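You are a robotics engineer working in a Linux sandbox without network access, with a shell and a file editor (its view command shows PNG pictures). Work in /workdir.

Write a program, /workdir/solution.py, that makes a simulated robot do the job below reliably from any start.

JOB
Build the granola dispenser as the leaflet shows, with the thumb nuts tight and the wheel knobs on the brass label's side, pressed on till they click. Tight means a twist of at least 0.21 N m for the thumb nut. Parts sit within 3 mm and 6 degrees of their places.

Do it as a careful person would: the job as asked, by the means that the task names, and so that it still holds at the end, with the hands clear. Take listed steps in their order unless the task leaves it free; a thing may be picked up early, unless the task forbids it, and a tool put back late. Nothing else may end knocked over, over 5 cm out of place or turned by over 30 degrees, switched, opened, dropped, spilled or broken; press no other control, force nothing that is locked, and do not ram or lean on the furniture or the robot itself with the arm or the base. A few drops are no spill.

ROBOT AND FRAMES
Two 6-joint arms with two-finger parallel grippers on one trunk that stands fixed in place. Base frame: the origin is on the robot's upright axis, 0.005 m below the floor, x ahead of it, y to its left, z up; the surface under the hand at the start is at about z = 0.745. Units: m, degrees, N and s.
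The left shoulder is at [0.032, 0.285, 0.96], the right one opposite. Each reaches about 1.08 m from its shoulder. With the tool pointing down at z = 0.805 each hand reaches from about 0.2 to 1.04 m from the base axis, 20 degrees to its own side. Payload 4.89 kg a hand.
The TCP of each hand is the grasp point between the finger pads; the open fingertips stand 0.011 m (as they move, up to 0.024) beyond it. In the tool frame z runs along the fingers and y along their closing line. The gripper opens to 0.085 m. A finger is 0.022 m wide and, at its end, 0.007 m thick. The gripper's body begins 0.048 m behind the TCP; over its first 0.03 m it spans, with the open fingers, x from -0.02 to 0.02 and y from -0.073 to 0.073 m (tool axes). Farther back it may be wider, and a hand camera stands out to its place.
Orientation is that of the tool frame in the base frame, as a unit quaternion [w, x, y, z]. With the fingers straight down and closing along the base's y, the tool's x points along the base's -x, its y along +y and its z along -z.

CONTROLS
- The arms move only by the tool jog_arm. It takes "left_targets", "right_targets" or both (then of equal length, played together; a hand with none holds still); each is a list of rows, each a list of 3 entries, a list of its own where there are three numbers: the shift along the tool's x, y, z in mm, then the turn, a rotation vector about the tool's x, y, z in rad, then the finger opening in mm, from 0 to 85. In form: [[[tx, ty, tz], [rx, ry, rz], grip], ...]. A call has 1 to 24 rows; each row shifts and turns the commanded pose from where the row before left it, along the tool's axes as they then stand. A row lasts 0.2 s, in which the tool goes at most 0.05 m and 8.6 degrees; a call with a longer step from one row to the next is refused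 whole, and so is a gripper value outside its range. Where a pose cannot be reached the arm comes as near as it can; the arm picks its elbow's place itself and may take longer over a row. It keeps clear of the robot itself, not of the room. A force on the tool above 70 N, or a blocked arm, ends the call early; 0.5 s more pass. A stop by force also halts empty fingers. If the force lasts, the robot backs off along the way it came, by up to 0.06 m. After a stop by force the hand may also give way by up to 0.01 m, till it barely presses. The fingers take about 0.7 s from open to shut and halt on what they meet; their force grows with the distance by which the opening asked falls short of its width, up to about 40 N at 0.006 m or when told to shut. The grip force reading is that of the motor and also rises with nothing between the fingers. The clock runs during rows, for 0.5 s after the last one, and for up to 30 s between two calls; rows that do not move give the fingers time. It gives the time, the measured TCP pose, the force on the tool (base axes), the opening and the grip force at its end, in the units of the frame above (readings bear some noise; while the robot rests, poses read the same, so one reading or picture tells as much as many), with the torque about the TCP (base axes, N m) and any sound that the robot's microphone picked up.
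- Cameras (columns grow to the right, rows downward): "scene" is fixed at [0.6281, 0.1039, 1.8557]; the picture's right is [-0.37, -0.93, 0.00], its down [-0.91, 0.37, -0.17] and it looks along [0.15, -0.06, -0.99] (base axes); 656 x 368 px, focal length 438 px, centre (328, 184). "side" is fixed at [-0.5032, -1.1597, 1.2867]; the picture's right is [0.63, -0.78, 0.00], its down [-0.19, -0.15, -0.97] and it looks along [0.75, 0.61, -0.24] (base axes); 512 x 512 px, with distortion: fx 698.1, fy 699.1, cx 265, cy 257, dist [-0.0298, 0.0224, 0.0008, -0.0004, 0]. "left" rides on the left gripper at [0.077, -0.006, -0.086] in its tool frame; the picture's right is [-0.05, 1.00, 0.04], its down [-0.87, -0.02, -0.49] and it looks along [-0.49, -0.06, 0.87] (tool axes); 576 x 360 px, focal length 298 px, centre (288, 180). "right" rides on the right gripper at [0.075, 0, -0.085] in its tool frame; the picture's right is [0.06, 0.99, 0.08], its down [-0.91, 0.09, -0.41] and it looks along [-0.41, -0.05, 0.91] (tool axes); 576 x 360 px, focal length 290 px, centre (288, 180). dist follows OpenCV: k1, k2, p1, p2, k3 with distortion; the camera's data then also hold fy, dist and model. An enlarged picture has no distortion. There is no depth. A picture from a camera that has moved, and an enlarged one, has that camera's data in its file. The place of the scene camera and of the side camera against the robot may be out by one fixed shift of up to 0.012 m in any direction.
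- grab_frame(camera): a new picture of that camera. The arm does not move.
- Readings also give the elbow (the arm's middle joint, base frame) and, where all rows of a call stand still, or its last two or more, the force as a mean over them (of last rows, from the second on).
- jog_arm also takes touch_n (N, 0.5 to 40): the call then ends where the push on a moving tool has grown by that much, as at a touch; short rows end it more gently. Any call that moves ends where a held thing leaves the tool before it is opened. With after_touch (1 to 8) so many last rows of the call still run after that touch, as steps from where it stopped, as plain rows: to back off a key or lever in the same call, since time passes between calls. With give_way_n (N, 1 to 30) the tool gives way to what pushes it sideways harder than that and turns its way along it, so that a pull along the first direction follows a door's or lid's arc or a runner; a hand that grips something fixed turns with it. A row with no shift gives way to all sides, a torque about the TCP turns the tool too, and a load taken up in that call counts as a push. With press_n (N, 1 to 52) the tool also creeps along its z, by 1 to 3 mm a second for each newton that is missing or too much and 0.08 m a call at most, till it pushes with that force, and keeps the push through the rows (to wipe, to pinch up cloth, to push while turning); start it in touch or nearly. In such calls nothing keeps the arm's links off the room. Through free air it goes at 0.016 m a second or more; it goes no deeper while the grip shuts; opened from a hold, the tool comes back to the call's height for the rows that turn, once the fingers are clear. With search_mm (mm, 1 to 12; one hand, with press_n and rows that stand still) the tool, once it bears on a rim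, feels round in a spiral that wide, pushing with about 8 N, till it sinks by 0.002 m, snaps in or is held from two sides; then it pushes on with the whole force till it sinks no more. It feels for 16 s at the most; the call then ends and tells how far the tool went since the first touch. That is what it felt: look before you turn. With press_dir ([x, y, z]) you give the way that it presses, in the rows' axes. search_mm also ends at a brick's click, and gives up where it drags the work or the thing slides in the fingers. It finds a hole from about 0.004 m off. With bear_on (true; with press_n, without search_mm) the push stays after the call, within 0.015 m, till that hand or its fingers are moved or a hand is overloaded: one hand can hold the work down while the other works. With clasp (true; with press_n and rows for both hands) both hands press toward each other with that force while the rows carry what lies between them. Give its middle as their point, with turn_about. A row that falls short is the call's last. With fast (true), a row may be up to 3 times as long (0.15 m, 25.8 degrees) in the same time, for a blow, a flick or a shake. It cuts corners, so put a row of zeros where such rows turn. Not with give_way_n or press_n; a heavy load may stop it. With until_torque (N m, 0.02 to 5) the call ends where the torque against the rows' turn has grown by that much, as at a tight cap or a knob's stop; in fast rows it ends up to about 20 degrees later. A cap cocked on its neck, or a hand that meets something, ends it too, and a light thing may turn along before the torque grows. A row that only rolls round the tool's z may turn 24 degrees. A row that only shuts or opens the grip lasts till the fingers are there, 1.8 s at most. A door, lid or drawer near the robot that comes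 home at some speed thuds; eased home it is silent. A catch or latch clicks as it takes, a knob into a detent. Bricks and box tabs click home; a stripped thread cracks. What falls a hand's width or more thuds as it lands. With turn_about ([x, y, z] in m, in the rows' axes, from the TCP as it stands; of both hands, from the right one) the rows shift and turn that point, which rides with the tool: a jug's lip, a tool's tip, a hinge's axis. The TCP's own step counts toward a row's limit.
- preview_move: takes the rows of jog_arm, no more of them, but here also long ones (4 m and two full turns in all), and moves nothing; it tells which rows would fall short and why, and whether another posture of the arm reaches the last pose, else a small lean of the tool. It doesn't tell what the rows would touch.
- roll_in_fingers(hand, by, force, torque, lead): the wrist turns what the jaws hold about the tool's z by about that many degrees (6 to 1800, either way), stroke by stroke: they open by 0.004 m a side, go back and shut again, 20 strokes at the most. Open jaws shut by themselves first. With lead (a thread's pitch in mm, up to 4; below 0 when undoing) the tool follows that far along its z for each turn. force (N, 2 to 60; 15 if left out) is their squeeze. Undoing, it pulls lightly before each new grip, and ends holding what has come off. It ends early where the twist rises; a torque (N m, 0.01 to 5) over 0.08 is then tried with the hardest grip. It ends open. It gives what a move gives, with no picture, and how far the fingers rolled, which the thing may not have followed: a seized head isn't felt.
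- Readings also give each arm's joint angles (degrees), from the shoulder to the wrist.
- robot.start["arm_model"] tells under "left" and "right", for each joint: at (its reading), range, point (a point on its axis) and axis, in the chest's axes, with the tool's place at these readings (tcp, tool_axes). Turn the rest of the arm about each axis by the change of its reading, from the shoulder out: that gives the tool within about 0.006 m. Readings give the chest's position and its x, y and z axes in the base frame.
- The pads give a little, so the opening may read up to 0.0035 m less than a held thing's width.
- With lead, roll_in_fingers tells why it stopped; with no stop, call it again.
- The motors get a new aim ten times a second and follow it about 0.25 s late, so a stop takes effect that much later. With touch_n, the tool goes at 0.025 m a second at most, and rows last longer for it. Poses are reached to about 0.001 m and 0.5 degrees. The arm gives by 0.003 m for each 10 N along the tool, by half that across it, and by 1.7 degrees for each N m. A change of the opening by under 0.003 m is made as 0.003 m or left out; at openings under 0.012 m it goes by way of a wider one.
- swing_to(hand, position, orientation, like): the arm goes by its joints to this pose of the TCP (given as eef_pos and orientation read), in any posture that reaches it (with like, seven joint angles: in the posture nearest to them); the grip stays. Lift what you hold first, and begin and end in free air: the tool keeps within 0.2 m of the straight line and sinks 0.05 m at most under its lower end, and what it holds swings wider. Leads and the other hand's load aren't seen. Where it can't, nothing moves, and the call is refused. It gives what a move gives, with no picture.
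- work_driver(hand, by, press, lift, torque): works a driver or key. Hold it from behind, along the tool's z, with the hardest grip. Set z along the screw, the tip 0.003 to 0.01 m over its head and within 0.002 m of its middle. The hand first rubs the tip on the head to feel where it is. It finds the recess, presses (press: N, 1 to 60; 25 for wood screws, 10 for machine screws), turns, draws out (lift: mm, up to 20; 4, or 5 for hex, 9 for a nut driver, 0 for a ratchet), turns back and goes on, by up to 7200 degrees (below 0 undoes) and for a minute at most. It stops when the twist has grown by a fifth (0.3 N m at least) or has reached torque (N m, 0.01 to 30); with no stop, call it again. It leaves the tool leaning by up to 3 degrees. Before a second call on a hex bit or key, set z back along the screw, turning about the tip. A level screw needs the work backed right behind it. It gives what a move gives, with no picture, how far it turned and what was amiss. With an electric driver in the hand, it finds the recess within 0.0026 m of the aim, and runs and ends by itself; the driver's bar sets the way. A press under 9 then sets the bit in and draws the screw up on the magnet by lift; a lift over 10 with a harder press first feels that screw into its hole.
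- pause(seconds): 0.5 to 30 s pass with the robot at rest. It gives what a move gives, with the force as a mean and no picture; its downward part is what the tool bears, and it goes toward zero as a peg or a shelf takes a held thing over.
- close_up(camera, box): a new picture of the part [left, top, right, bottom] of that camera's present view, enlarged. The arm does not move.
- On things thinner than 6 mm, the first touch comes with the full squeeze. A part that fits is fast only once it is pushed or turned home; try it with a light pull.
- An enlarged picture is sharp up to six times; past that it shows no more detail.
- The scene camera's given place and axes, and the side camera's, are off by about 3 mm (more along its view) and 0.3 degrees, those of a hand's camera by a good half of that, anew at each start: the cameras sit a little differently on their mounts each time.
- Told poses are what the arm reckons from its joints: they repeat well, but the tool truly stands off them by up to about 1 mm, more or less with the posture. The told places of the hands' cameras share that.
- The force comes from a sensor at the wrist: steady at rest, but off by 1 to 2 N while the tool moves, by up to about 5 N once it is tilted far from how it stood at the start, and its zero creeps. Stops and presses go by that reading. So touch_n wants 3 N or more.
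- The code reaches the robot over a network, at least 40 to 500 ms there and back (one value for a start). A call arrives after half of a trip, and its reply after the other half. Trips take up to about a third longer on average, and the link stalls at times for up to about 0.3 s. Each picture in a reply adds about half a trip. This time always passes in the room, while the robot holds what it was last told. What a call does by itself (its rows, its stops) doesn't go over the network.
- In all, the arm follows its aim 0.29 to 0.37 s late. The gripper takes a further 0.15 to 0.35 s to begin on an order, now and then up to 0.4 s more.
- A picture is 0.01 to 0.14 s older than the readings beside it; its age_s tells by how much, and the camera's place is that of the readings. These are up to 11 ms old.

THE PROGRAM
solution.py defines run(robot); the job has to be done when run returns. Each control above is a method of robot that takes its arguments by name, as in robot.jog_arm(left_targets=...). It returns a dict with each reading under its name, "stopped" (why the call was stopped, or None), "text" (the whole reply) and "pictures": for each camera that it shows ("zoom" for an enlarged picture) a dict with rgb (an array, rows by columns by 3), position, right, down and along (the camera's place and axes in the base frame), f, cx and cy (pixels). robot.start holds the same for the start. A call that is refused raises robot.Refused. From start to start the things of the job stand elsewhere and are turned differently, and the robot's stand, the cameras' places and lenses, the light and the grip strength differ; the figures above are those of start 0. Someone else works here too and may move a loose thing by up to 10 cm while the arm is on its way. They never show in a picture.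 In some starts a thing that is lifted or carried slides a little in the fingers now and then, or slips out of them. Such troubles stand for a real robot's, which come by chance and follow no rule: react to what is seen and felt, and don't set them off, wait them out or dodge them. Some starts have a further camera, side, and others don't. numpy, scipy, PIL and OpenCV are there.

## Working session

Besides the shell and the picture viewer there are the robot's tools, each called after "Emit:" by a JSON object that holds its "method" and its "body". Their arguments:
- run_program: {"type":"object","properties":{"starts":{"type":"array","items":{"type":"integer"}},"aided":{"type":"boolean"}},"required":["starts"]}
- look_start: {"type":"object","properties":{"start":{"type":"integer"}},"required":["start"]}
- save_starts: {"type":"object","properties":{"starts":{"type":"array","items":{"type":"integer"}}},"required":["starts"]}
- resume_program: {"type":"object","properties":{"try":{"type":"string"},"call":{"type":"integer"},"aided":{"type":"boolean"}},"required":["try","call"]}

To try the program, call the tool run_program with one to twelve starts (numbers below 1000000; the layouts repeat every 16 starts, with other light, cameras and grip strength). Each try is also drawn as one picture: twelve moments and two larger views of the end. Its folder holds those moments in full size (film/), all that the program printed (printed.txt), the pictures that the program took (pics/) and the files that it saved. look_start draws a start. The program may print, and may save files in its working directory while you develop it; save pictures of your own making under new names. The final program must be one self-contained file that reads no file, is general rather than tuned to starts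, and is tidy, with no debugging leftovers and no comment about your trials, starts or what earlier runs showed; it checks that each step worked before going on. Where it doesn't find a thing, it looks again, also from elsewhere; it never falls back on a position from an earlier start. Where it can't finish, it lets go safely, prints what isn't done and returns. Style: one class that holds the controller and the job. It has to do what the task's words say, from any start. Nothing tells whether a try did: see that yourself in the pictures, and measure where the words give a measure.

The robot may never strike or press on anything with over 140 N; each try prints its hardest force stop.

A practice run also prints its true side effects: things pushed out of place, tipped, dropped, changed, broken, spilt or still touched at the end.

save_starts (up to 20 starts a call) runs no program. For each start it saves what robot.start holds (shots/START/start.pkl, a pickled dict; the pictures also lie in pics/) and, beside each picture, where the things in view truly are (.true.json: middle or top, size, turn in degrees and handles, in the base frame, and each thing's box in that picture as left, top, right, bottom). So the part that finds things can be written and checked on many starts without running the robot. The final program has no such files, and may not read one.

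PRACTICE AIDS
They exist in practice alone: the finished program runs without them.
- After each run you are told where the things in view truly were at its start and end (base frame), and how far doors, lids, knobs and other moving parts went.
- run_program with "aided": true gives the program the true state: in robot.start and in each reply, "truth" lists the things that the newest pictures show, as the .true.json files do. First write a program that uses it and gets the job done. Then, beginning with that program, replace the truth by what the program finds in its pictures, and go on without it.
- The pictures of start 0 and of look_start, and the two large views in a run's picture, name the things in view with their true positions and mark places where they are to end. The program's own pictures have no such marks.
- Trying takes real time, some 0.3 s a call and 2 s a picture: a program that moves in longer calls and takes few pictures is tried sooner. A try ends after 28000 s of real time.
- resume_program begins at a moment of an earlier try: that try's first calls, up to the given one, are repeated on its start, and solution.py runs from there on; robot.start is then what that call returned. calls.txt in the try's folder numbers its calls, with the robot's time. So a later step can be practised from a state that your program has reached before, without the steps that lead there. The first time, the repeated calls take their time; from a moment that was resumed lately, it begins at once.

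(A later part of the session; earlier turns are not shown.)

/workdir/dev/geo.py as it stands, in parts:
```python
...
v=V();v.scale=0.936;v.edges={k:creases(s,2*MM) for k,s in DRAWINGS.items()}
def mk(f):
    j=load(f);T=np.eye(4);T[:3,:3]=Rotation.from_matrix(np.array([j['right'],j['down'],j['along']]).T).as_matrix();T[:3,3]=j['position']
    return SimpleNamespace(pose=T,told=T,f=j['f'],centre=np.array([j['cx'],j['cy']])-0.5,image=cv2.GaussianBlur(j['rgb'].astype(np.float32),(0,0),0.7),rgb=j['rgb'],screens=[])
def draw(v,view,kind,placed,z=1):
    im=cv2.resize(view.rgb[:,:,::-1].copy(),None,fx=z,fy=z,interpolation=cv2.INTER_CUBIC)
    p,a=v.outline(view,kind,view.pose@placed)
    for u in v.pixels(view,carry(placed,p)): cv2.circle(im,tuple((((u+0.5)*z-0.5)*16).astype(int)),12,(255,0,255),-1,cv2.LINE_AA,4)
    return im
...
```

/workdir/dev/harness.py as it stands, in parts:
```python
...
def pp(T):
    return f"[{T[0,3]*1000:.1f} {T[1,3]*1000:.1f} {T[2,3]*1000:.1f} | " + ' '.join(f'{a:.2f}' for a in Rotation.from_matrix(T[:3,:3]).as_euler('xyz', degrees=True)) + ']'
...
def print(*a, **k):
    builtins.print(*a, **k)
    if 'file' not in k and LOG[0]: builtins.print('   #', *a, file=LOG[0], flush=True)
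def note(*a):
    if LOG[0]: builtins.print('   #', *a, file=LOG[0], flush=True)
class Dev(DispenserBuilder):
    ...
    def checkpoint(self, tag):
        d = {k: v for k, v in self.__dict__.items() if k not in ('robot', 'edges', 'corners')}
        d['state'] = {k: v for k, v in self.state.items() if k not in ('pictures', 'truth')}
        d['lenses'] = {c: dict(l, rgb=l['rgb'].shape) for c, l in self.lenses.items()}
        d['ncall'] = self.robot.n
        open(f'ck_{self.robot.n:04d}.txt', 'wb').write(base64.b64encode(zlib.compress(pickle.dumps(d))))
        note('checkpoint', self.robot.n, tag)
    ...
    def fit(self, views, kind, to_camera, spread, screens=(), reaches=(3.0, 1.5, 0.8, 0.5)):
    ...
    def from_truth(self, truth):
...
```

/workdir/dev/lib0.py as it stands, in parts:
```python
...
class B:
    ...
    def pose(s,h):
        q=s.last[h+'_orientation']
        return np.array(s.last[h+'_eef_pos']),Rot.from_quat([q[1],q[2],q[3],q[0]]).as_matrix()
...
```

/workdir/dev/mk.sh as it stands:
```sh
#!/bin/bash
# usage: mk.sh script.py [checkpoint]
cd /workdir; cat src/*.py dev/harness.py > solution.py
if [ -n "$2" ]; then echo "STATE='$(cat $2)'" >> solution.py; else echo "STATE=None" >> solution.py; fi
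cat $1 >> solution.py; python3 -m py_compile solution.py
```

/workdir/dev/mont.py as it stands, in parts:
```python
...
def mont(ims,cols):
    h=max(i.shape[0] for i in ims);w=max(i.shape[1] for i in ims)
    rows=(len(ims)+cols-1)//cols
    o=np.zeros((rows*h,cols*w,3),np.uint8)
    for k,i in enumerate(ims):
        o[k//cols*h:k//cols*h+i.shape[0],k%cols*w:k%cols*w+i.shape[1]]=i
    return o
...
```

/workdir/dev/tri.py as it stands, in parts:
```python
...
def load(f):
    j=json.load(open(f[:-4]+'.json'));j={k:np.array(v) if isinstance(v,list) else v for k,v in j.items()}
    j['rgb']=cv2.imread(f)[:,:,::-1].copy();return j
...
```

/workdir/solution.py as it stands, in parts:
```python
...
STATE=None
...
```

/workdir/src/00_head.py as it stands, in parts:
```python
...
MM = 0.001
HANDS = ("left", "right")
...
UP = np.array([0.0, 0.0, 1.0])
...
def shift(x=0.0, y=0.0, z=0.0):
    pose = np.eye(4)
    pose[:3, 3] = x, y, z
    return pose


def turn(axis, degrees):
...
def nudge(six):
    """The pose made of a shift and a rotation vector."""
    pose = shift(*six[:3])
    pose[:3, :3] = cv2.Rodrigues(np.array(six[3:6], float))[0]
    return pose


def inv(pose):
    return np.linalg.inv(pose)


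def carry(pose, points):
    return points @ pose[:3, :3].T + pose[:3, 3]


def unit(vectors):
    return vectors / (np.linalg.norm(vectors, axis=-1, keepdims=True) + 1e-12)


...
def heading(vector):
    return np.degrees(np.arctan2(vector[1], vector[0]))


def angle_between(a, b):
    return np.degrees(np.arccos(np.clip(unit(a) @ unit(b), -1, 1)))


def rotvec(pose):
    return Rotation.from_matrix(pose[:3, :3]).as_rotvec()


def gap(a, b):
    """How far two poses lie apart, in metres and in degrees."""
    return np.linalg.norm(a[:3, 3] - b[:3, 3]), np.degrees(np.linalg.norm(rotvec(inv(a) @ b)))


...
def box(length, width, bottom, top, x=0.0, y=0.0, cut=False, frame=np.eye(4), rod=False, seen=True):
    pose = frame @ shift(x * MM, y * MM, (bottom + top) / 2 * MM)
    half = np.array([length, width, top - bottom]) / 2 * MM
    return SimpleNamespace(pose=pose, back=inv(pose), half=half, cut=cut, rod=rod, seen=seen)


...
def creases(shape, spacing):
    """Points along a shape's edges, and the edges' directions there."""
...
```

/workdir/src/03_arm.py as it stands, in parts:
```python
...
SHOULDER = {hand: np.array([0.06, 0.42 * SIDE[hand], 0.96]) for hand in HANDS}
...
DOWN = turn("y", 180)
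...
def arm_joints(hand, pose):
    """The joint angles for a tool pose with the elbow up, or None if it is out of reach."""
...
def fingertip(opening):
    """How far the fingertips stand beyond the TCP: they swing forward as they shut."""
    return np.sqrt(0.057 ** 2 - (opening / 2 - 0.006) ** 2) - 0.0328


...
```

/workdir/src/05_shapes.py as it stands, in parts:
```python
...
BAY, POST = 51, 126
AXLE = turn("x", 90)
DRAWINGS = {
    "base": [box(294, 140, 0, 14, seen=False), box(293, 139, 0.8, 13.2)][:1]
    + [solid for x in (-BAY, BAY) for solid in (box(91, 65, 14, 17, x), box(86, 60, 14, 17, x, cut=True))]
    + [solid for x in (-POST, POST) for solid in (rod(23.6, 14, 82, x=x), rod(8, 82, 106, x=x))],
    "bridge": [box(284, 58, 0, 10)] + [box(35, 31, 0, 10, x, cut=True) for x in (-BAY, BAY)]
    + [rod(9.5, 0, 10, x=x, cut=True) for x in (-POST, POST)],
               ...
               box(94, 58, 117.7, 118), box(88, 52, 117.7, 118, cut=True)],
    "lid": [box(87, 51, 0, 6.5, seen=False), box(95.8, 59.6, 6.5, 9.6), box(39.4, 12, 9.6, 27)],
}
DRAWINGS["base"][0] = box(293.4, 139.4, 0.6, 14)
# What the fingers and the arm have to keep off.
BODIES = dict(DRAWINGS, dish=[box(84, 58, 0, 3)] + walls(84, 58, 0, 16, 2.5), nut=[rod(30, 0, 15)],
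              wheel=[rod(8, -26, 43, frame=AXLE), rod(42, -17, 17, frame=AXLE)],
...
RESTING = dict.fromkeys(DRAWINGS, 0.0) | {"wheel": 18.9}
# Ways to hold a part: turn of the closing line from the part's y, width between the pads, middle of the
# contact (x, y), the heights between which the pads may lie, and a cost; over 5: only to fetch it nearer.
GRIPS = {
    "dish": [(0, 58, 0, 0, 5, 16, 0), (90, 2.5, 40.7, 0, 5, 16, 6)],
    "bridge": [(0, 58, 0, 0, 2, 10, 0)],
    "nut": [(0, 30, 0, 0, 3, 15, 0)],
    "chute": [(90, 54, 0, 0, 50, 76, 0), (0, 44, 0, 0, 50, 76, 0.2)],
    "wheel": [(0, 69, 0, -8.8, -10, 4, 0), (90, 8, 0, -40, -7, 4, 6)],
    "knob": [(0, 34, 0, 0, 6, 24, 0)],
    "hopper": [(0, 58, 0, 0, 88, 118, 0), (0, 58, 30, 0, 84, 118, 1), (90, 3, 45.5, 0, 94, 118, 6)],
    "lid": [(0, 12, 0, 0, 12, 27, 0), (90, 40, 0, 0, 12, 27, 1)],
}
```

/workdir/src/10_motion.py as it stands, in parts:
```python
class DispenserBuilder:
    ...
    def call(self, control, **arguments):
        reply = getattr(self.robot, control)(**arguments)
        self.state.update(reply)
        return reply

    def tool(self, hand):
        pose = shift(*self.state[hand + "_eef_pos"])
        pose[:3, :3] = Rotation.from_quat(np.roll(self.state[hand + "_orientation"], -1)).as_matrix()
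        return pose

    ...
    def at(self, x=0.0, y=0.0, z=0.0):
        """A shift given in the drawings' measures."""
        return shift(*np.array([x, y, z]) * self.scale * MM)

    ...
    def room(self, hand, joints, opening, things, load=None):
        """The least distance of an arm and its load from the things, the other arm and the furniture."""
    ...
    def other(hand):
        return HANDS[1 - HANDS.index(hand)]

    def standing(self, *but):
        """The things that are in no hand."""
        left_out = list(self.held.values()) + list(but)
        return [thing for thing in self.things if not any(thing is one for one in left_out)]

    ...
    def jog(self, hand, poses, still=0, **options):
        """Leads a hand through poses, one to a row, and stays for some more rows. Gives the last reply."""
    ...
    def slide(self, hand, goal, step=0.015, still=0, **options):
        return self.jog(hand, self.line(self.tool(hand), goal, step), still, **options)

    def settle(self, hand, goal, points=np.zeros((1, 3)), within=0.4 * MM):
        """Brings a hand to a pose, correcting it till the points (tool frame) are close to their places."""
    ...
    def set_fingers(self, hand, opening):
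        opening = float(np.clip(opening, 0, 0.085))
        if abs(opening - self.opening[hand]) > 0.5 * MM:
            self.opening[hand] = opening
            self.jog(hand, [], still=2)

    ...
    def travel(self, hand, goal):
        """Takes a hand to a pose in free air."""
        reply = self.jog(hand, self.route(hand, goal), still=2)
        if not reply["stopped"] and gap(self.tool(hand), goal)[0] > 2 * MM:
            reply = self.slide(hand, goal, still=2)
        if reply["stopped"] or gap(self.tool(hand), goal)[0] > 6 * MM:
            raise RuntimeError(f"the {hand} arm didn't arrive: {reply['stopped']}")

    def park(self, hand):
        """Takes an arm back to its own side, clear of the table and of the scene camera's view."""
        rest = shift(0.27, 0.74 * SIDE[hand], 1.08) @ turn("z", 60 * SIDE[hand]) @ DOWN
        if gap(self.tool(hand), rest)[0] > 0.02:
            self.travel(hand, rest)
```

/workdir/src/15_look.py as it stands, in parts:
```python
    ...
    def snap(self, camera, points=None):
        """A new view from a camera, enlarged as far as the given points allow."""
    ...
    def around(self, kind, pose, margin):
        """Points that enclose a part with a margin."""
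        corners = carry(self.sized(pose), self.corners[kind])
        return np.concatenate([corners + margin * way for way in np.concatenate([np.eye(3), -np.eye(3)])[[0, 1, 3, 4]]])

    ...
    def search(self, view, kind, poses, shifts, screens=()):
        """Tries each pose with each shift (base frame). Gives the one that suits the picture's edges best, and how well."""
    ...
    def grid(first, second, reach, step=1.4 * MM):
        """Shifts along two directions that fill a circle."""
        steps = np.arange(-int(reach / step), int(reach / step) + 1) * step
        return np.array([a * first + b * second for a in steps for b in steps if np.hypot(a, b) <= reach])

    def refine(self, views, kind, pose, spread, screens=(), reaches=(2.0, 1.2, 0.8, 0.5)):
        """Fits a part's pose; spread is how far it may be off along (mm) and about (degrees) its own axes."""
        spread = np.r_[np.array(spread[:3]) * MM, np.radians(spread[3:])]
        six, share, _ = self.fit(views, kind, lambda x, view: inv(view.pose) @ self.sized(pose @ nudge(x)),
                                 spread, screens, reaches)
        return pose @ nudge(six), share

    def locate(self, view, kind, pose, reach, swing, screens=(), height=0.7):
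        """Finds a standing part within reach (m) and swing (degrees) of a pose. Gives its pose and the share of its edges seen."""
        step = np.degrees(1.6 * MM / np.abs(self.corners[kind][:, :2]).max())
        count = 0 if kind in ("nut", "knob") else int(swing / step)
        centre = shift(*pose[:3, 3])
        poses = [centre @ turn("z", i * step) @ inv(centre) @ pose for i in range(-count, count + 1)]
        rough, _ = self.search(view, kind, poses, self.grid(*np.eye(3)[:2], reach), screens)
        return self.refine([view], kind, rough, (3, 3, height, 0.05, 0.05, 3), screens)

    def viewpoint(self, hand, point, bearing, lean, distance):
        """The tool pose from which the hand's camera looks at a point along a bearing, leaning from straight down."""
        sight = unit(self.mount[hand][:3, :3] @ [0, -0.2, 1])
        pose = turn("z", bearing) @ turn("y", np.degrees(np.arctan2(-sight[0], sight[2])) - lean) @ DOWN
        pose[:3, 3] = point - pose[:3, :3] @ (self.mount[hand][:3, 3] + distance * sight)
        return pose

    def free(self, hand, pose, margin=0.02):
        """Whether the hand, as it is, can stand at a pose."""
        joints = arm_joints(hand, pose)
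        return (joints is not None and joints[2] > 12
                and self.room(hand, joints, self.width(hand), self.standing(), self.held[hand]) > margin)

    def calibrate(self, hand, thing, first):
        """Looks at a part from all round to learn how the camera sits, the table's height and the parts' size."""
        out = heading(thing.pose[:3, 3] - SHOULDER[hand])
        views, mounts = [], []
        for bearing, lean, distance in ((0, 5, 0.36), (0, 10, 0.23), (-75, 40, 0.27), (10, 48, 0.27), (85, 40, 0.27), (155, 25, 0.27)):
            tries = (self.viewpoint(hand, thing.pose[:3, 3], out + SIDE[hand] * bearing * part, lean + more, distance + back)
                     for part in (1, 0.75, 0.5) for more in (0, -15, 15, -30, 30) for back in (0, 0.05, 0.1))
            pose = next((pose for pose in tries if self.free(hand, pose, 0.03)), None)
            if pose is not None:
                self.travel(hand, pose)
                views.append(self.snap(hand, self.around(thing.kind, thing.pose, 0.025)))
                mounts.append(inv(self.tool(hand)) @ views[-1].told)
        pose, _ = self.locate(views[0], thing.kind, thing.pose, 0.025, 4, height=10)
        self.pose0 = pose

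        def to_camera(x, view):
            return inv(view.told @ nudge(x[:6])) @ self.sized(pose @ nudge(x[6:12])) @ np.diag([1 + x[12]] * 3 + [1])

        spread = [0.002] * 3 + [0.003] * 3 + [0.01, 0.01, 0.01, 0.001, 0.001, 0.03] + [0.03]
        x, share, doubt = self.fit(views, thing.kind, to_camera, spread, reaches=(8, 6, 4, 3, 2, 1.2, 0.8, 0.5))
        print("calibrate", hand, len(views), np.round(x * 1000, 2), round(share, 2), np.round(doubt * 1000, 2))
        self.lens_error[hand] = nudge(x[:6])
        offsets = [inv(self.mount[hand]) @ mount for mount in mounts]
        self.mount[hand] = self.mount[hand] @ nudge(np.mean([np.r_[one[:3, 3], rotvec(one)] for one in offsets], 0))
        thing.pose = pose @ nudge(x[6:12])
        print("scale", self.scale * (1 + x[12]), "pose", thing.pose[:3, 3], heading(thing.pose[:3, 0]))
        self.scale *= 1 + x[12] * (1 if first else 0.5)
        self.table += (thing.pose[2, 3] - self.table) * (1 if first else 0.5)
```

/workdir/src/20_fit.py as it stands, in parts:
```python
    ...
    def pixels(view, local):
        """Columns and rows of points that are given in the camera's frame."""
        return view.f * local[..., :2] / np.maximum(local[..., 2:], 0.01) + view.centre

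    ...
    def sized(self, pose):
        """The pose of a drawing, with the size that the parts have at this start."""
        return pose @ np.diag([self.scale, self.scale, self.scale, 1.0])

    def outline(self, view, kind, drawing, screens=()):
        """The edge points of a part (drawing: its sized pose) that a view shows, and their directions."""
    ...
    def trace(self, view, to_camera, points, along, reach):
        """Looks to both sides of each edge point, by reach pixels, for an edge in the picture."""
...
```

```bash
cd /workdir; cat > dev/fing.py <<'E'
import sys; sys.path.insert(0,'/workdir/dev')
import pickle,os
from dims import *
views=[]
for s in sorted(map(int,os.listdir('/workdir/shots'))):
    d=pickle.load(open(f'/workdir/shots/{s}/start.pkl','rb'))
    for h in HANDS:
        w=mk(f'/workdir/shots/{s}/pics/000_{h}.png')
        T=shift(*d[h+'_eef_pos']);T[:3,:3]=Rotation.from_quat(np.roll(d[h+'_orientation'],-1)).as_matrix()
        w.pose=w.told=inv(T)@w.told;w.s=(s,h);w.w=d[h+'_gripper_width'];views.append(w)
print(set(w.w for w in views))
M=np.array([np.r_[w.pose[:3,3]*1000,np.degrees(np.arctan2(-w.pose[0,2],w.pose[2,2])),w.f] for w in views]);print(M.min(0),M.max(0))
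v.scale=1.0
def fn(x0,x1,yi,yo,z0,z1): return [s for k in(-1,1) for s in (box(x1-x0,yo-yi,z0,z1,x=(x0+x1)/2,y=k*(yi+yo)/2),box(16,7,-25,5,y=k*(yo+3.5),seen=False))]
d=np.array([-11,11,42.65,49.3,-26.5,11.])
DRAWINGS['pads']=fn(*d);v.edges['pads']=creases(DRAWINGS['pads'],0.8*MM)
R=[];ims=[];res={}
for w in views:
    tc=lambda x,w:inv(w.told@nudge(x))
    x,sh,db=v.fit([w],'pads',tc,[.002]*3+[.002]*3,reaches=(4,3,2,1.2,.8,.6,.6))
    E=w.told@nudge(x)@inv(w.told);R.append(np.r_[E[:3,3]*1000,rotvec(E)*1000,sh])
    if w.s[0] in(9,11,12): print(w.s,x*1000,sh,db*1000)
    if len(ims)<6: ims.append(draw(v,w,'pads',tc(x,w),2)[360:,200:1000])
    T=tc(x,w);p,a=v.outline(w,'pads',w.pose@T);f,n,wt=v.trace(w,T,p,a,2)
    m=((f-v.pixels(w,carry(T,p)))*n).sum(1)
    for pi,ai,mi,ni,wi in zip(p,a,m,n,wt):
        ax=np.argmax(abs(ai));key=tuple('*' if i==ax else round(float(pi[i])*1000,1) for i in range(3));res.setdefault(key,[]).append(np.r_[mi*ni,wi])
R=np.array(R);print(np.median(R,0),R.mean(0),R.std(0))
for k in sorted(res,key=str): r=np.array(res[k]);print(k,len(r),r.mean(0),r.std(0))
cv2.imwrite('/workdir/v/a.png',mont(ims,2))
E
python3 dev/fing.py
```

```text
{0.0853, 0.0851, 0.085, 0.0852}
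[ 73.1   -6.2  -88.    20.71 258.  ] [ 84.1    6.6  -79.86  30.47 326.  ]
(9, 'left') [-1.49  0.29  1.11  0.02 -0.17  0.06] 0.8300653594771242 [0.25 0.22 0.17 1.95 1.89 1.76]
(9, 'right') [-0.12 -0.45 -1.64 -0.03  0.02 -0.1 ] 0.6523809523809524 [0.26 0.27 0.35 1.95 1.9  1.81]
(11, 'left') [-1.68 -1.52  2.63  0.33  0.16  0.56] 0.8137044967880086 [0.24 0.21 0.16 1.94 1.85 1.68]
(11, 'right') [-0.46 -1.22  0.17  0.06  0.05  0.24] 0.8265524625267666 [0.24 0.21 0.14 1.93 1.85 1.63]
(12, 'left') [ 0.46  0.39 -0.9  -0.14  0.37  0.53] 0.9022727272727272 [0.24 0.21 0.16 1.93 1.82 1.68]
(12, 'right') [ 0.49  1.64  1.65 -0.18  0.2   0.51] 0.8621399176954733 [0.24 0.22 0.15 1.94 1.86 1.63]
[-0.06 -0.15 -0.51 -0.02 -0.03  0.04  0.84] [-0.14 -0.17 -0.31 -0.04 -0.04  0.05  0.79] [1.37 0.98 1.41 0.35 0.14 0.26 0.13]
('*', -42.6, -26.5) 1681 [ 0.07 -0.02  0.75] [0.46 0.16 0.18]
('*', -42.6, 11.0) 2160 [-0.22  0.03  0.81] [0.89 0.2  0.26]
('*', -49.3, -26.5) 1677 [ 0.35 -0.12  0.56] [1.01 0.38 0.31]
('*', 42.6, -26.5) 1671 [-0.13 -0.04  0.72] [0.5  0.16 0.23]
('*', 42.6, 11.0) 2160 [0.21 0.04 0.8 ] [0.8  0.17 0.28]
('*', 49.3, -26.5) 1661 [-0.3  -0.11  0.5 ] [0.98 0.36 0.31]
(-11.0, '*', -26.5) 583 [0.   0.15 0.63] [0.07 0.97 0.29]
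(-11.0, -42.6, '*') 3322 [-0.12 -0.06  0.84] [0.58 0.24 0.23]
(-11.0, 42.6, '*') 3316 [ 0.18 -0.08  0.86] [0.53 0.22 0.21]
(11.0, '*', -26.5) 1264 [-0.    0.04  0.76] [0.04 0.68 0.24]
(11.0, '*', 11.0) 1280 [-0.    0.13  0.43] [0.08 1.14 0.29]
(11.0, -42.6, '*') 3678 [0.03 0.02 0.73] [0.41 0.24 0.21]
(11.0, -49.3, '*') 3677 [0.08 0.05 0.83] [0.47 0.31 0.21]
(11.0, 42.6, '*') 3675 [-0.03  0.02  0.69] [0.4  0.24 0.22]
(11.0, 49.3, '*') 3674 [-0.12  0.08  0.84] [0.43 0.28 0.19]
```

View /workdir/v/a.png

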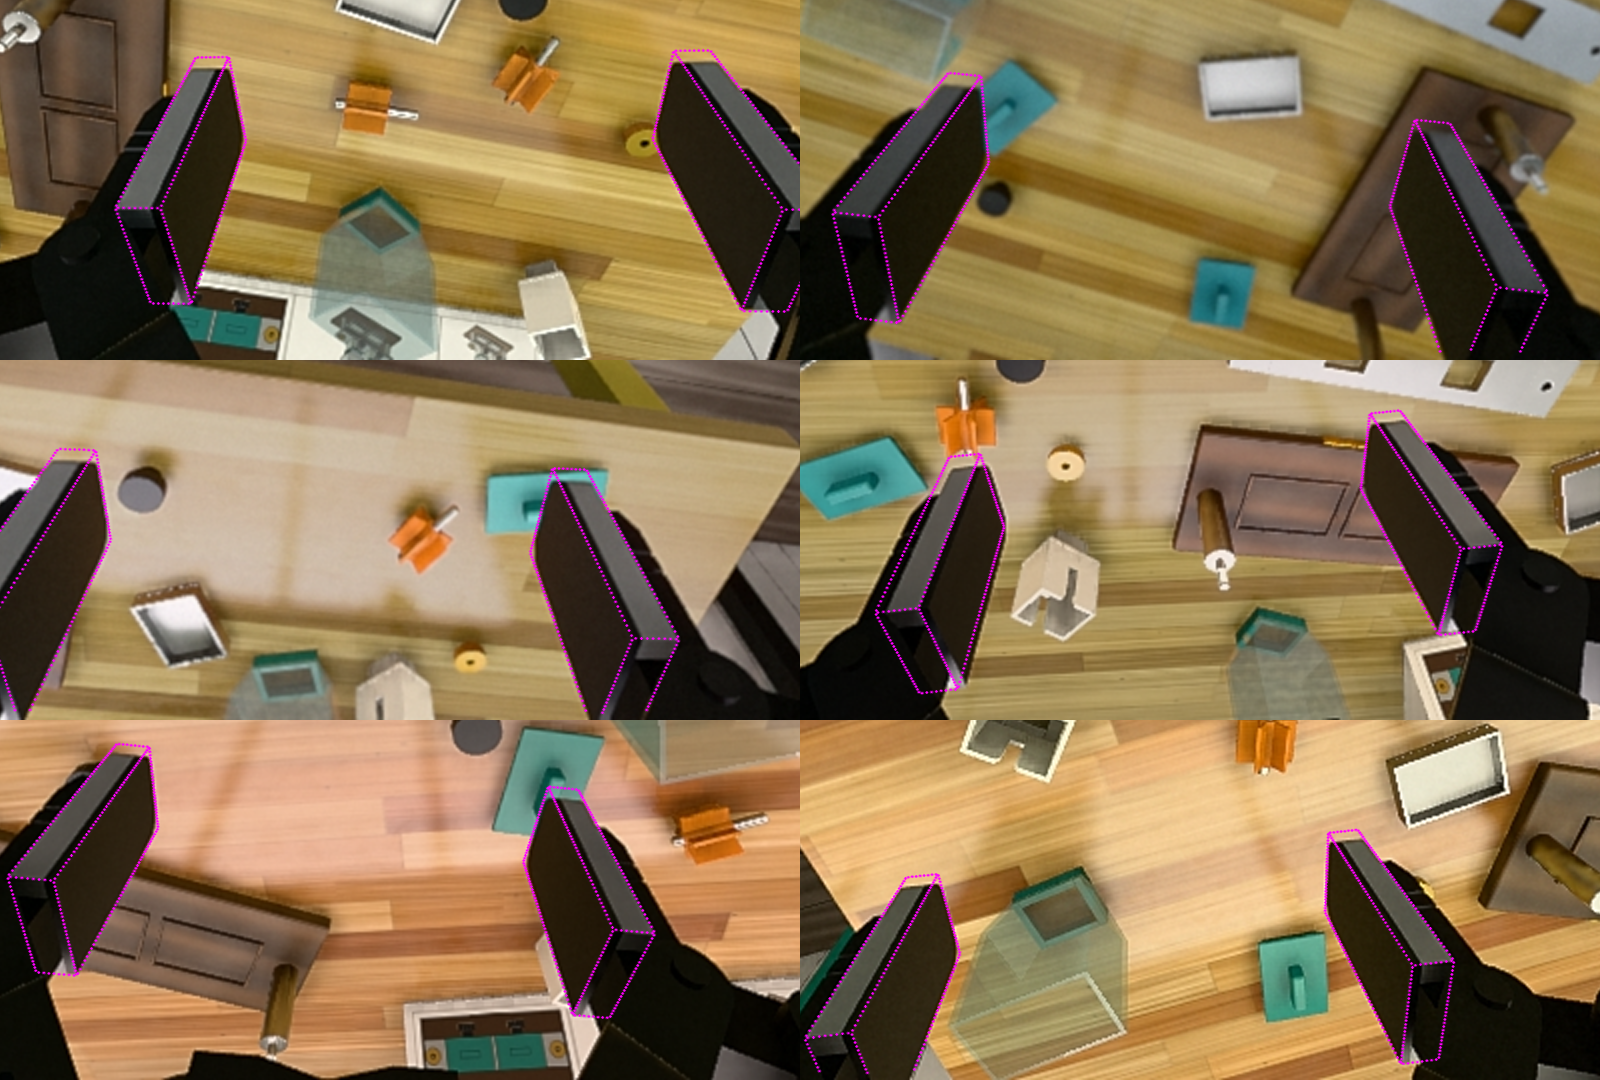

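```bash
cd /workdir; cat > dev/ed.py <<'E'
def sub(path, old, new, count=1):
    p='/workdir/'+path; s=open(p).read()
    assert old in s, ('missing', old[:60])
    assert count!=1 or s.count(old)==1, ('ambiguous', old[:60])
    open(p,'w').write(s.replace(old,new))
def between(path, a, b, new):
    p='/workdir/'+path; s=open(p).read()
    i=s.index(a); j=s.index(b,i+1) if b else len(s)
    open(p,'w').write(s[:i]+new+s[j:])
E
python3 - <<'E'
import sys; sys.path.insert(0,'/workdir/dev')
from ed import *
sub('src/05_shapes.py','[box(294, 140, 0, 14, seen=False), box(293, 139, 0.8, 13.2)][:1]','[box(293.4, 139.4, 0.6, 14)]')
sub('src/05_shapes.py','DRAWINGS["base"][0] = box(293.4, 139.4, 0.6, 14)\n','')
sub('src/05_shapes.py','''box(39.4, 12, 9.6, 27)],
''','''box(39.4, 12, 9.6, 27)],
    "pads": [box(22, 6.65, -26.2, 11.3, y=side * 46) for side in (-1, 1)]
    + [box(16, 7, -25, 5, y=side * 52.8, seen=False) for side in (-1, 1)]
    + [box(5, 110, 8.5, 12, x=side * 11, cut=True, seen=False) for side in (-1, 1)],
''')
between('src/05_shapes.py','# Ways to hold',None,'''# Ways to hold a part: turn of the closing line from the part's y, width between the pads, middle of the
# contact, lowest height for the fingertips, and a cost; from 6 on: only to fetch the part nearer.
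GRIPS = {
    "dish": [(0, 58, (0, 0, 12), 5, 0), (90, 2.5, (40.7, 0, 12), 5, 6)],
    "bridge": [(0, 58, (0, 0, 8), 2, 0)],
    "nut": [(0, 30, (0, 0, 10), 4, 0)],
    "chute": [(90, 54, (0, 0, 65), 52, 0), (0, 44, (0, 0, 65), 52, 0.3)],
    "wheel": [(0, 69, (0, -8.8, 0), -12, 0), (90, 8, (0, -40, 0), -10, 6)],
    "knob": [(0, 34, (0, 0, 18), 4, 0)],
    "hopper": [(0, 58, (0, 0, 105), 90, 0), (0, 58, (28, 0, 103), 86, 1), (90, 3, (45.5, 0, 108), 96, 6)],
    "lid": [(0, 12, (0, 0, 21), 12, 0), (90, 40, (0, 0, 21), 12, 1)],
}
TILTS = (0, 10, 20, 30, 38, 45, 52, 60)
# Where each part belongs: on which part, how high on that one's drawing, and how deep it goes in.
SEATS = {
    "dish": ("base", 14, 3), "bridge": ("base", 82, 25), "nut": ("bridge", 10, 15), "chute": ("bridge", -12, 22),
    "wheel": ("chute", 47.4, 50), "knob": ("wheel", 0, 12), "hopper": ("chute", 64, 12), "lid": ("hopper", 111.5, 6.5),
}


''')
between('src/15_look.py','    def refine','    def locate','''    def refine(self, views, kind, pose, spread, screens=(), frame=None, reaches=(2.0, 1.2, 0.8, 0.5)):
        """Fits a part's pose; spread is how far it may be off along (mm) and about (degrees) the frame's axes."""
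        frame = pose if frame is None else frame
        rest = self.sized(inv(frame) @ pose)
        spread = np.r_[np.array(spread[:3]) * MM, np.radians(spread[3:])]
        six, share, _ = self.fit(views, kind, lambda x, view: inv(view.pose) @ frame @ nudge(x) @ rest, spread, screens, reaches)
        return frame @ nudge(six) @ inv(frame) @ pose, share

''')
sub('src/15_look.py','(3, 3, height, 0.05, 0.05, 3), screens)','(3, 3, height, 0.05, 0.05, 3), screens, shift(*rough[:3, 3]))')
between('src/15_look.py','    def calibrate',None,'''    def calibrate(self, hand):
        """Learns from the open fingers' pads how the hand's camera truly sits."""
        self.set_fingers(hand, 0.085)
        view = self.snap(hand, carry(self.tool(hand), self.edges["pads"][0] * 1.1))
        view.screens = []
        mount = self.mount[hand]
        six, share, _ = self.fit([view], "pads", lambda x, _: inv(mount @ nudge(x)), [0.002] * 3 + [0.001] * 3,
                                 reaches=(4, 3, 2, 1.2, 0.8, 0.5))
        self.lens_error[hand] = nudge(six)
        return share

    def measure(self, hand, thing):
        """Looks at a part from three sides. Gives the parts' size and the table's height."""
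        out = heading(thing.pose[:3, 3] - SHOULDER[hand])
        views = []
        for lean, distance in ((5, 0.38), (-15, 0.24), (40, 0.26)):
            tries = (self.viewpoint(hand, thing.pose[:3, 3], out, lean + more, distance + back)
                     for more in (0, -10, 10, 20, 30) for back in (0, 0.05, 0.1))
            pose = next((pose for pose in tries if self.free(hand, pose, 0.03)), None)
            if pose is not None:
                self.travel(hand, pose)
                if not views:
                    self.calibrate(hand)
                views.append(self.snap(hand, self.around(thing.kind, thing.pose, 0.025)))
        pose, _ = self.locate(views[0], thing.kind, thing.pose, 0.025, 4, height=10)
        x, share, doubt = self.fit(
            views, thing.kind, lambda x, view: inv(view.pose) @ self.sized(pose @ nudge(x)) @ np.diag([1 + x[6]] * 3 + [1]),
            [0.01, 0.01, 0.01, 0.001, 0.001, 0.03, 0.03], reaches=(8, 6, 4, 3, 2, 1.2, 0.8, 0.6))
        thing.pose = pose @ nudge(x)
        return self.scale * (1 + x[6]), thing.pose[2, 3]

''')
E
cat > src/30_plan.py <<'E'
    # ------------------------------------------------------------------------------- planning

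    def holds(self, kind):
        """The ways to hold a part, each with the tool's pose in the part's frame."""
        tilts = sorted({sign * tilt for tilt in TILTS for sign in (-1, 1)}, key=abs)
        for (spin, width, middle, lowest, cost), flip, tilt in itertools.product(GRIPS[kind], (0, 180), tilts):
            if flip and not any(middle[:2]):
                continue
            width, middle, lowest = (np.multiply(value, self.scale * MM) for value in (width, middle, lowest))
            pose = turn("z", spin + flip) @ turn("y", tilt) @ DOWN
            pad = carry(pose, np.array([(x, 0, fingertip(width) - z) for x in np.linspace(-0.011, 0.011, 23)
                                        for z in np.linspace(0, 0.037, 38)]))
            pose[2, 3] = lowest - pad[:, 2].min()
            pose[:2, 3] = middle[:2] - pad[np.abs(pad[:, 2] + pose[2, 3] - middle[2]) < 2 * MM, :2].mean(0)
            yield SimpleNamespace(pose=pose, width=width, tilt=tilt, cost=cost, middle=middle)

    @staticmethod
    def twins(kind, pose, seated=False):
        """The poses in which a part is as good as in the given one."""
        if kind == "wheel":
            return [pose @ turn("y", angle) for angle in (range(-60, 61, 10) if seated else [0])]
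        if kind == "knob" and seated:
            return [pose, pose @ turn("z", 180)]
        return [pose @ turn("z", angle) for angle in range(0, 360, 15 if kind in ("nut", "knob") else 180)]

    def effort(self, hand, pose, opening, things):
        """What it costs to come in to a pose along the tool's axis; infinite where it can't be done."""
        way = []
        for back in (0, 0.035, 0.09):
            way.append(arm_joints(hand, pose @ shift(z=-back)))
            if way[-1] is None or abs(way[-1][5]) > 160:
                return np.inf
        least = 0.1
        for joints in way:
            least = min(least, self.room(hand, joints, opening, things))
            if least < 1.0 * MM:
                return np.inf
        elbow = min(joints[2] for joints in way)
        return (max(0, 6 - least / MM) * 0.6 + max(0, 30 - elbow) * 0.12 + abs(way[0][5]) / 300
                + (angle_between(pose[:3, 2], -UP) / 45) ** 2)

    def easiest(self, hand, thing, poses, hold, slack):
        """Of some poses of a part, the one in which a hand takes or leaves it best, and the cost."""
        best = (np.inf, None)
        for pose in poses:
            things = self.standing(thing) + [SimpleNamespace(kind=thing.kind, pose=pose)]
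            cost = self.effort(hand, pose @ hold.pose, min(hold.width + slack, 0.085), things)
            if cost < best[0]:
                best = (cost, pose)
        return best

    def plan(self, thing, start, goal, seated=True, hands=HANDS):
        """The best way to take a part from start to goal in one grip, or None."""
        best = None
        for hand, hold in itertools.product(hands, self.holds(thing.kind)):
            if seated and (hold.cost >= 6 or thing.kind == "nut" and hold.tilt):
                continue
            cost, first = self.easiest(hand, thing, self.twins(thing.kind, start), hold, 0.014)
            cost += hold.cost
            if cost < (best.cost if best else np.inf):
                more, last = self.easiest(hand, thing, self.twins(thing.kind, goal, seated), hold, 0.012)
                cost += 2 * more
                if cost < (best.cost if best else np.inf):
                    best = SimpleNamespace(hand=hand, hold=hold, start=first, goal=last, cost=cost)
        return best

E
cat > src/40_job.py <<'E'
    # ------------------------------------------------------------------------------- handling

    def part(self, kind, side=0):
        """The part of that kind that has its place on one side (-1 or 1) of the dispenser."""
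        return next(thing for thing in self.things if thing.kind == kind and thing.placed and thing.side in (0, side))

    def seat(self, kind, side):
        """The pose that a part is to end in, from the present pose of the part that bears it."""
        bearer, height, _ = SEATS[kind]
        along = {"dish": BAY, "chute": BAY, "nut": POST}.get(kind, 0) * side
        pose = self.part(bearer, side).pose
        if kind == "knob":
            level = shift(*pose[:3, 3]) @ turn("z", heading(pose[:3, 1]) - 90)
            return level @ self.at(y=-31) @ AXLE
        return pose @ self.at(along, 0, height)

    def screens(self, thing):
        """What may hide a thing from a camera: the things near it and those in the hands."""
        near = [(one.kind, one.pose) for one in self.standing(thing) if gap(one.pose, thing.pose)[0] < 0.3]
        near += [(one.kind, self.tool(hand) @ one.in_hand) for hand, one in self.held.items()
                 if one is not None and one is not thing]
        return [(DRAWINGS[kind], self.sized(pose)) for kind, pose in near]

    def look_at(self, hand, thing, reach, swing):
        view = self.snap(hand, self.around(thing.kind, thing.pose, reach + 0.004))
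        return self.locate(view, thing.kind, thing.pose, reach, swing, self.screens(thing))

    def look_in_hand(self, hand):
        """Measures how the held part sits in the fingers."""
        thing = self.held[hand]
        view = self.snap(hand, self.around(thing.kind, self.tool(hand) @ thing.in_hand, 0.012))
        pose = view.tool @ thing.in_hand
        frame = view.tool @ shift(*carry(thing.in_hand, thing.hold.middle))
        poses = [frame @ turn("y", angle) @ inv(frame) @ pose for angle in sorted(range(-12, 13, 2), key=abs)]
        rough, _ = self.search(view, thing.kind, poses, self.grid(frame[:3, 0], frame[:3, 2], 0.01))
        pose, share = self.refine([view], thing.kind, rough, (3, 0.4, 3, 0.7, 3, 0.7), frame=frame)
        note('in hand change', pp(inv(frame) @ pose @ inv(thing.in_hand) @ inv(view.tool) @ frame))
        thing.in_hand = inv(view.tool) @ pose
        return share

    def pick(self, thing, plan):
        hand, hold = plan.hand, plan.hold
        thing.pose = plan.start
        self.opening[hand] = min(hold.width + 0.014, 0.085)
        self.travel(hand, thing.pose @ hold.pose @ shift(z=-0.09))
        thing.pose, share = self.look_at(hand, thing, 0.02, 8)
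        grasp = thing.pose @ hold.pose
        self.slide(hand, grasp @ shift(z=-0.04))
        self.slide(hand, grasp, 0.005, touch_n=5)
        self.settle(hand, grasp, within=0.8 * MM)
        self.set_fingers(hand, 0)
        note('width', self.width(hand), hold.width)
        thing.in_hand, thing.hold = inv(hold.pose), hold
        self.held[hand] = thing

    def find_dispenser(self, hand):
        frame = [thing for thing in self.things if thing.placed and thing.kind in ("base", "bridge")][-1]
        pose, share = self.look_at(hand, frame, 0.01, 2)
        change = pose @ inv(frame.pose)
        note('dispenser moved', pp(inv(frame.pose) @ pose))
        for thing in self.things:
            if thing.placed:
                thing.pose = change @ thing.pose

    def bring(self, thing, plan, side):
        """Brings the held part to the mouth of its seat. Gives the tool's pose with the part seated."""
        hand, depth = plan.hand, SEATS[thing.kind][2] * self.scale * MM
        twist = inv(self.seat(thing.kind, side)) @ plan.goal
        over = plan.goal @ shift(z=depth + 0.03) @ inv(thing.in_hand)
        aside = -unit(over[:3, 0] * [1, 1, 0])
        tries = (shift(*(way * aside + up * UP)) @ over for way in (0.06, 0.03, 0) for up in (0, 0.02))
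        self.travel(hand, next((pose for pose in tries if self.free(hand, pose, 0.012)), over))
        self.find_dispenser(hand)
        bearer = self.part(SEATS[thing.kind][0], side)
        if bearer.kind not in ("base", "bridge"):
            pose, share = self.look_at(hand, bearer, 0.004, 3)
            note('bearer moved', pp(inv(bearer.pose) @ pose))
            bearer.pose = pose
        self.look_in_hand(hand)
        goal = self.seat(thing.kind, side) @ twist
        self.slide(hand, goal @ shift(z=depth + 0.03) @ inv(thing.in_hand))
        self.settle(hand, goal @ shift(z=depth + 0.003) @ inv(thing.in_hand), carry(self.sized(thing.in_hand), self.corners[thing.kind]), 0.6 * MM)
        return goal

    def offset(self, hand, goal):
        """Where the held part is, in the frame of its seat."""
        return inv(goal) @ self.tool(hand) @ self.held[hand].in_hand

    def insert(self, hand, goal):
        thing = self.held[hand]
        note('at mouth', pp(self.offset(hand, goal)))
        self.slide(hand, goal @ shift(z=-0.003) @ inv(thing.in_hand), 0.0025, touch_n=4)
        note('after descent', pp(self.offset(hand, goal)))
        way = (-self.tool(hand)[:3, :3].T @ goal[:3, 2]).tolist()
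        if self.offset(hand, goal)[2, 3] > 1.5 * MM:
            self.jog(hand, [], still=3, press_n=10, press_dir=way, search_mm=3)
            note('after search', pp(self.offset(hand, goal)))
        self.jog(hand, [], still=6, press_n=8, press_dir=way)
        note('after press', pp(self.offset(hand, goal)))

    def release(self, hand):
        thing = self.held[hand]
        thing.pose = self.tool(hand) @ thing.in_hand
        self.set_fingers(hand, thing.hold.width + 0.012)
        self.held[hand] = None
        self.slide(hand, self.tool(hand) @ shift(z=-0.08), 0.01, still=1)

E
cat > dev/j1.py <<'E'
def step(d, kind, side, finish=True):
    goal = d.seat(kind, side); t0=time.time()
    plans = [(d.plan(t, t.pose, goal), t) for t in d.things if t.kind == kind and not t.placed]
    plan, thing = min([p for p in plans if p[0]], key=lambda p: p[0].cost)
    print(kind, side, plan.hand, 'tilt', plan.hold.tilt, 'w', round(plan.hold.width, 3), 'cost', round(plan.cost, 2), 'plan s', round(time.time()-t0,1))
    d.park(d.other(plan.hand))
    d.pick(thing, plan)
    g = d.bring(thing, plan, side)
    d.cur = (plan.hand, g, side); d.checkpoint(f'{kind} {side} at mouth')
    if finish:
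        d.insert(plan.hand, g); done(d)
def done(d):
    hand, g, side = d.cur; thing = d.held[hand]
    d.release(hand)
    thing.placed, thing.side = True, side
    thing.pose = d.seat(thing.kind, side)
    pose, share = d.look_at(hand, thing, 0.005, 4)
    print('  result', pp(inv(thing.pose) @ pose), round(share, 2)); thing.pose = pose
    d.checkpoint(f'{thing.kind} {side} done')
def begin(robot):
    d = Dev(robot, STATE)
    if STATE: return d
    for h in HANDS: d.park(h)
    r = d.call('grab_frame', camera='scene'); d.from_truth(r['truth'])
    for t in d.things: t.side = 0
    print(len(d.things), 'true', d.scale, d.table)
    br = [t for t in d.things if t.kind == 'bridge'][0]; res = []
    for h in HANDS:
        res.append(d.measure(h, br)); d.park(h)
    print(res); d.scale, d.table = np.mean(res, 0)
    d.checkpoint('calibrated')
    return d
E
cat > dev/r.py <<'E'
def run(robot):
    d = begin(robot)
    step(d,'dish',-1);step(d,'dish',1);step(d,'bridge',0);step(d,'nut',-1,False)
E
cat dev/j1.py dev/r.py > dev/t.py; dev/mk.sh dev/t.py
```

```text
(no output)
```

Emit:
{"method": "run_program", "body": {"starts": [11], "aided": true}}

```text
start 11: the program crashed; ended at 93 s after 35 calls; force stops 0; side effects: none; picture: runs/011_start11/film.png
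truly, at the start (base frame, m): granola dispenser base middle [0.818, 0.09, 0.783], turned -92.0 degrees; bridge plate middle [0.649, 0.192, 0.736], turned 109.0 degrees; crumb dish middle [0.663, 0.527, 0.739], turned 79.0 degrees; granola chute middle [0.958, 0.205, 0.768], turned -53.0 degrees; portion wheel middle [0.69, 0.435, 0.749], turned -61.0 degrees; granola hopper middle [0.805, 0.576, 0.789], turned 53.0 degrees; hopper lid middle [0.805, -0.27, 0.744], turned -165.0 degrees; crumb dish middle [0.803, -0.13, 0.739], turned -133.0 degrees; granola chute middle [1.024, 0.025, 0.768], turned 176.0 degrees; portion wheel middle [0.853, 0.377, 0.749], turned 33.0 degrees; granola hopper middle [0.976, -0.274, 0.789], turned -142.0 degrees; hopper lid middle [0.971, 0.12, 0.744], turned -154.0 degrees; thumb nut middle [0.738, 0.275, 0.738], turned -145.0 degrees; wheel knob middle [0.569, 0.445, 0.742], turned 137.0 degrees; thumb nut middle [0.861, -0.32, 0.738], turned 89.0 degrees; wheel knob middle [0.696, -0.269, 0.742], turned -81.0 degrees
truly, at the end (base frame, m): granola dispenser base middle [0.818, 0.09, 0.783], turned -92.0 degrees; bridge plate middle [0.649, 0.192, 0.736], turned 109.0 degrees; crumb dish middle [0.663, 0.528, 0.739], turned 80.0 degrees; granola chute middle [0.958, 0.205, 0.768], turned -53.0 degrees; portion wheel middle [0.69, 0.435, 0.749], turned -61.0 degrees; granola hopper middle [0.805, 0.576, 0.789], turned 53.0 degrees; hopper lid middle [0.805, -0.27, 0.744], turned -165.0 degrees; crumb dish middle [0.803, -0.13, 0.739], turned -133.0 degrees; granola chute middle [1.024, 0.025, 0.768], turned 176.0 degrees; portion wheel middle [0.853, 0.377, 0.749], turned 33.0 degrees; granola hopper middle [0.976, -0.274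, 0.789], turned -142.0 degrees; hopper lid middle [0.971, 0.12, 0.744], turned -154.0 degrees; thumb nut middle [0.738, 0.275, 0.738], turned -145.0 degrees; wheel knob middle [0.569, 0.445, 0.742], turned 137.0 degrees; thumb nut middle [0.861, -0.32, 0.738], turned 89.0 degrees; wheel knob middle [0.696, -0.269, 0.742], turned -81.0 degrees
16 true 0.9897959183673469 0.731
[(np.float64(0.9883570313053935), np.float64(0.7300760416728808)), (np.float64(0.9915733339714846), np.float64(0.7297643206932365))]
dish -1 left tilt 10 w 0.057 cost 1.2 plan s 0.4
Traceback (most recent call last):
  File "solution.py", line 1000, in run
    step(d,'dish',-1);step(d,'dish',1);step(d,'bridge',0);step(d,'nut',-1,False)
    ~~~~^^^^^^^^^^^^^
  File "solution.py", line 973, in step
    g = d.bring(thing, plan, side)
  File "solution.py", line 855, in bring
    self.travel(hand, next((pose for pose in tries if self.free(hand, pose, 0.012)), over))
    ~~~~~~~~~~~^^^^^^^^^^^^^^^^^^^^^^^^^^^^^^^^^^^^^^^^^^^^^^^^^^^^^^^^^^^^^^^^^^^^^^^^^^^^
  File "solution.py", line 480, in travel
    raise RuntimeError(f"the {hand} arm didn't arrive: {reply['stopped']}")
RuntimeError: the left arm didn't arrive: stopped in row 5 (left hand): the held thing left the tool; the commanded pose is now the measured one
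```

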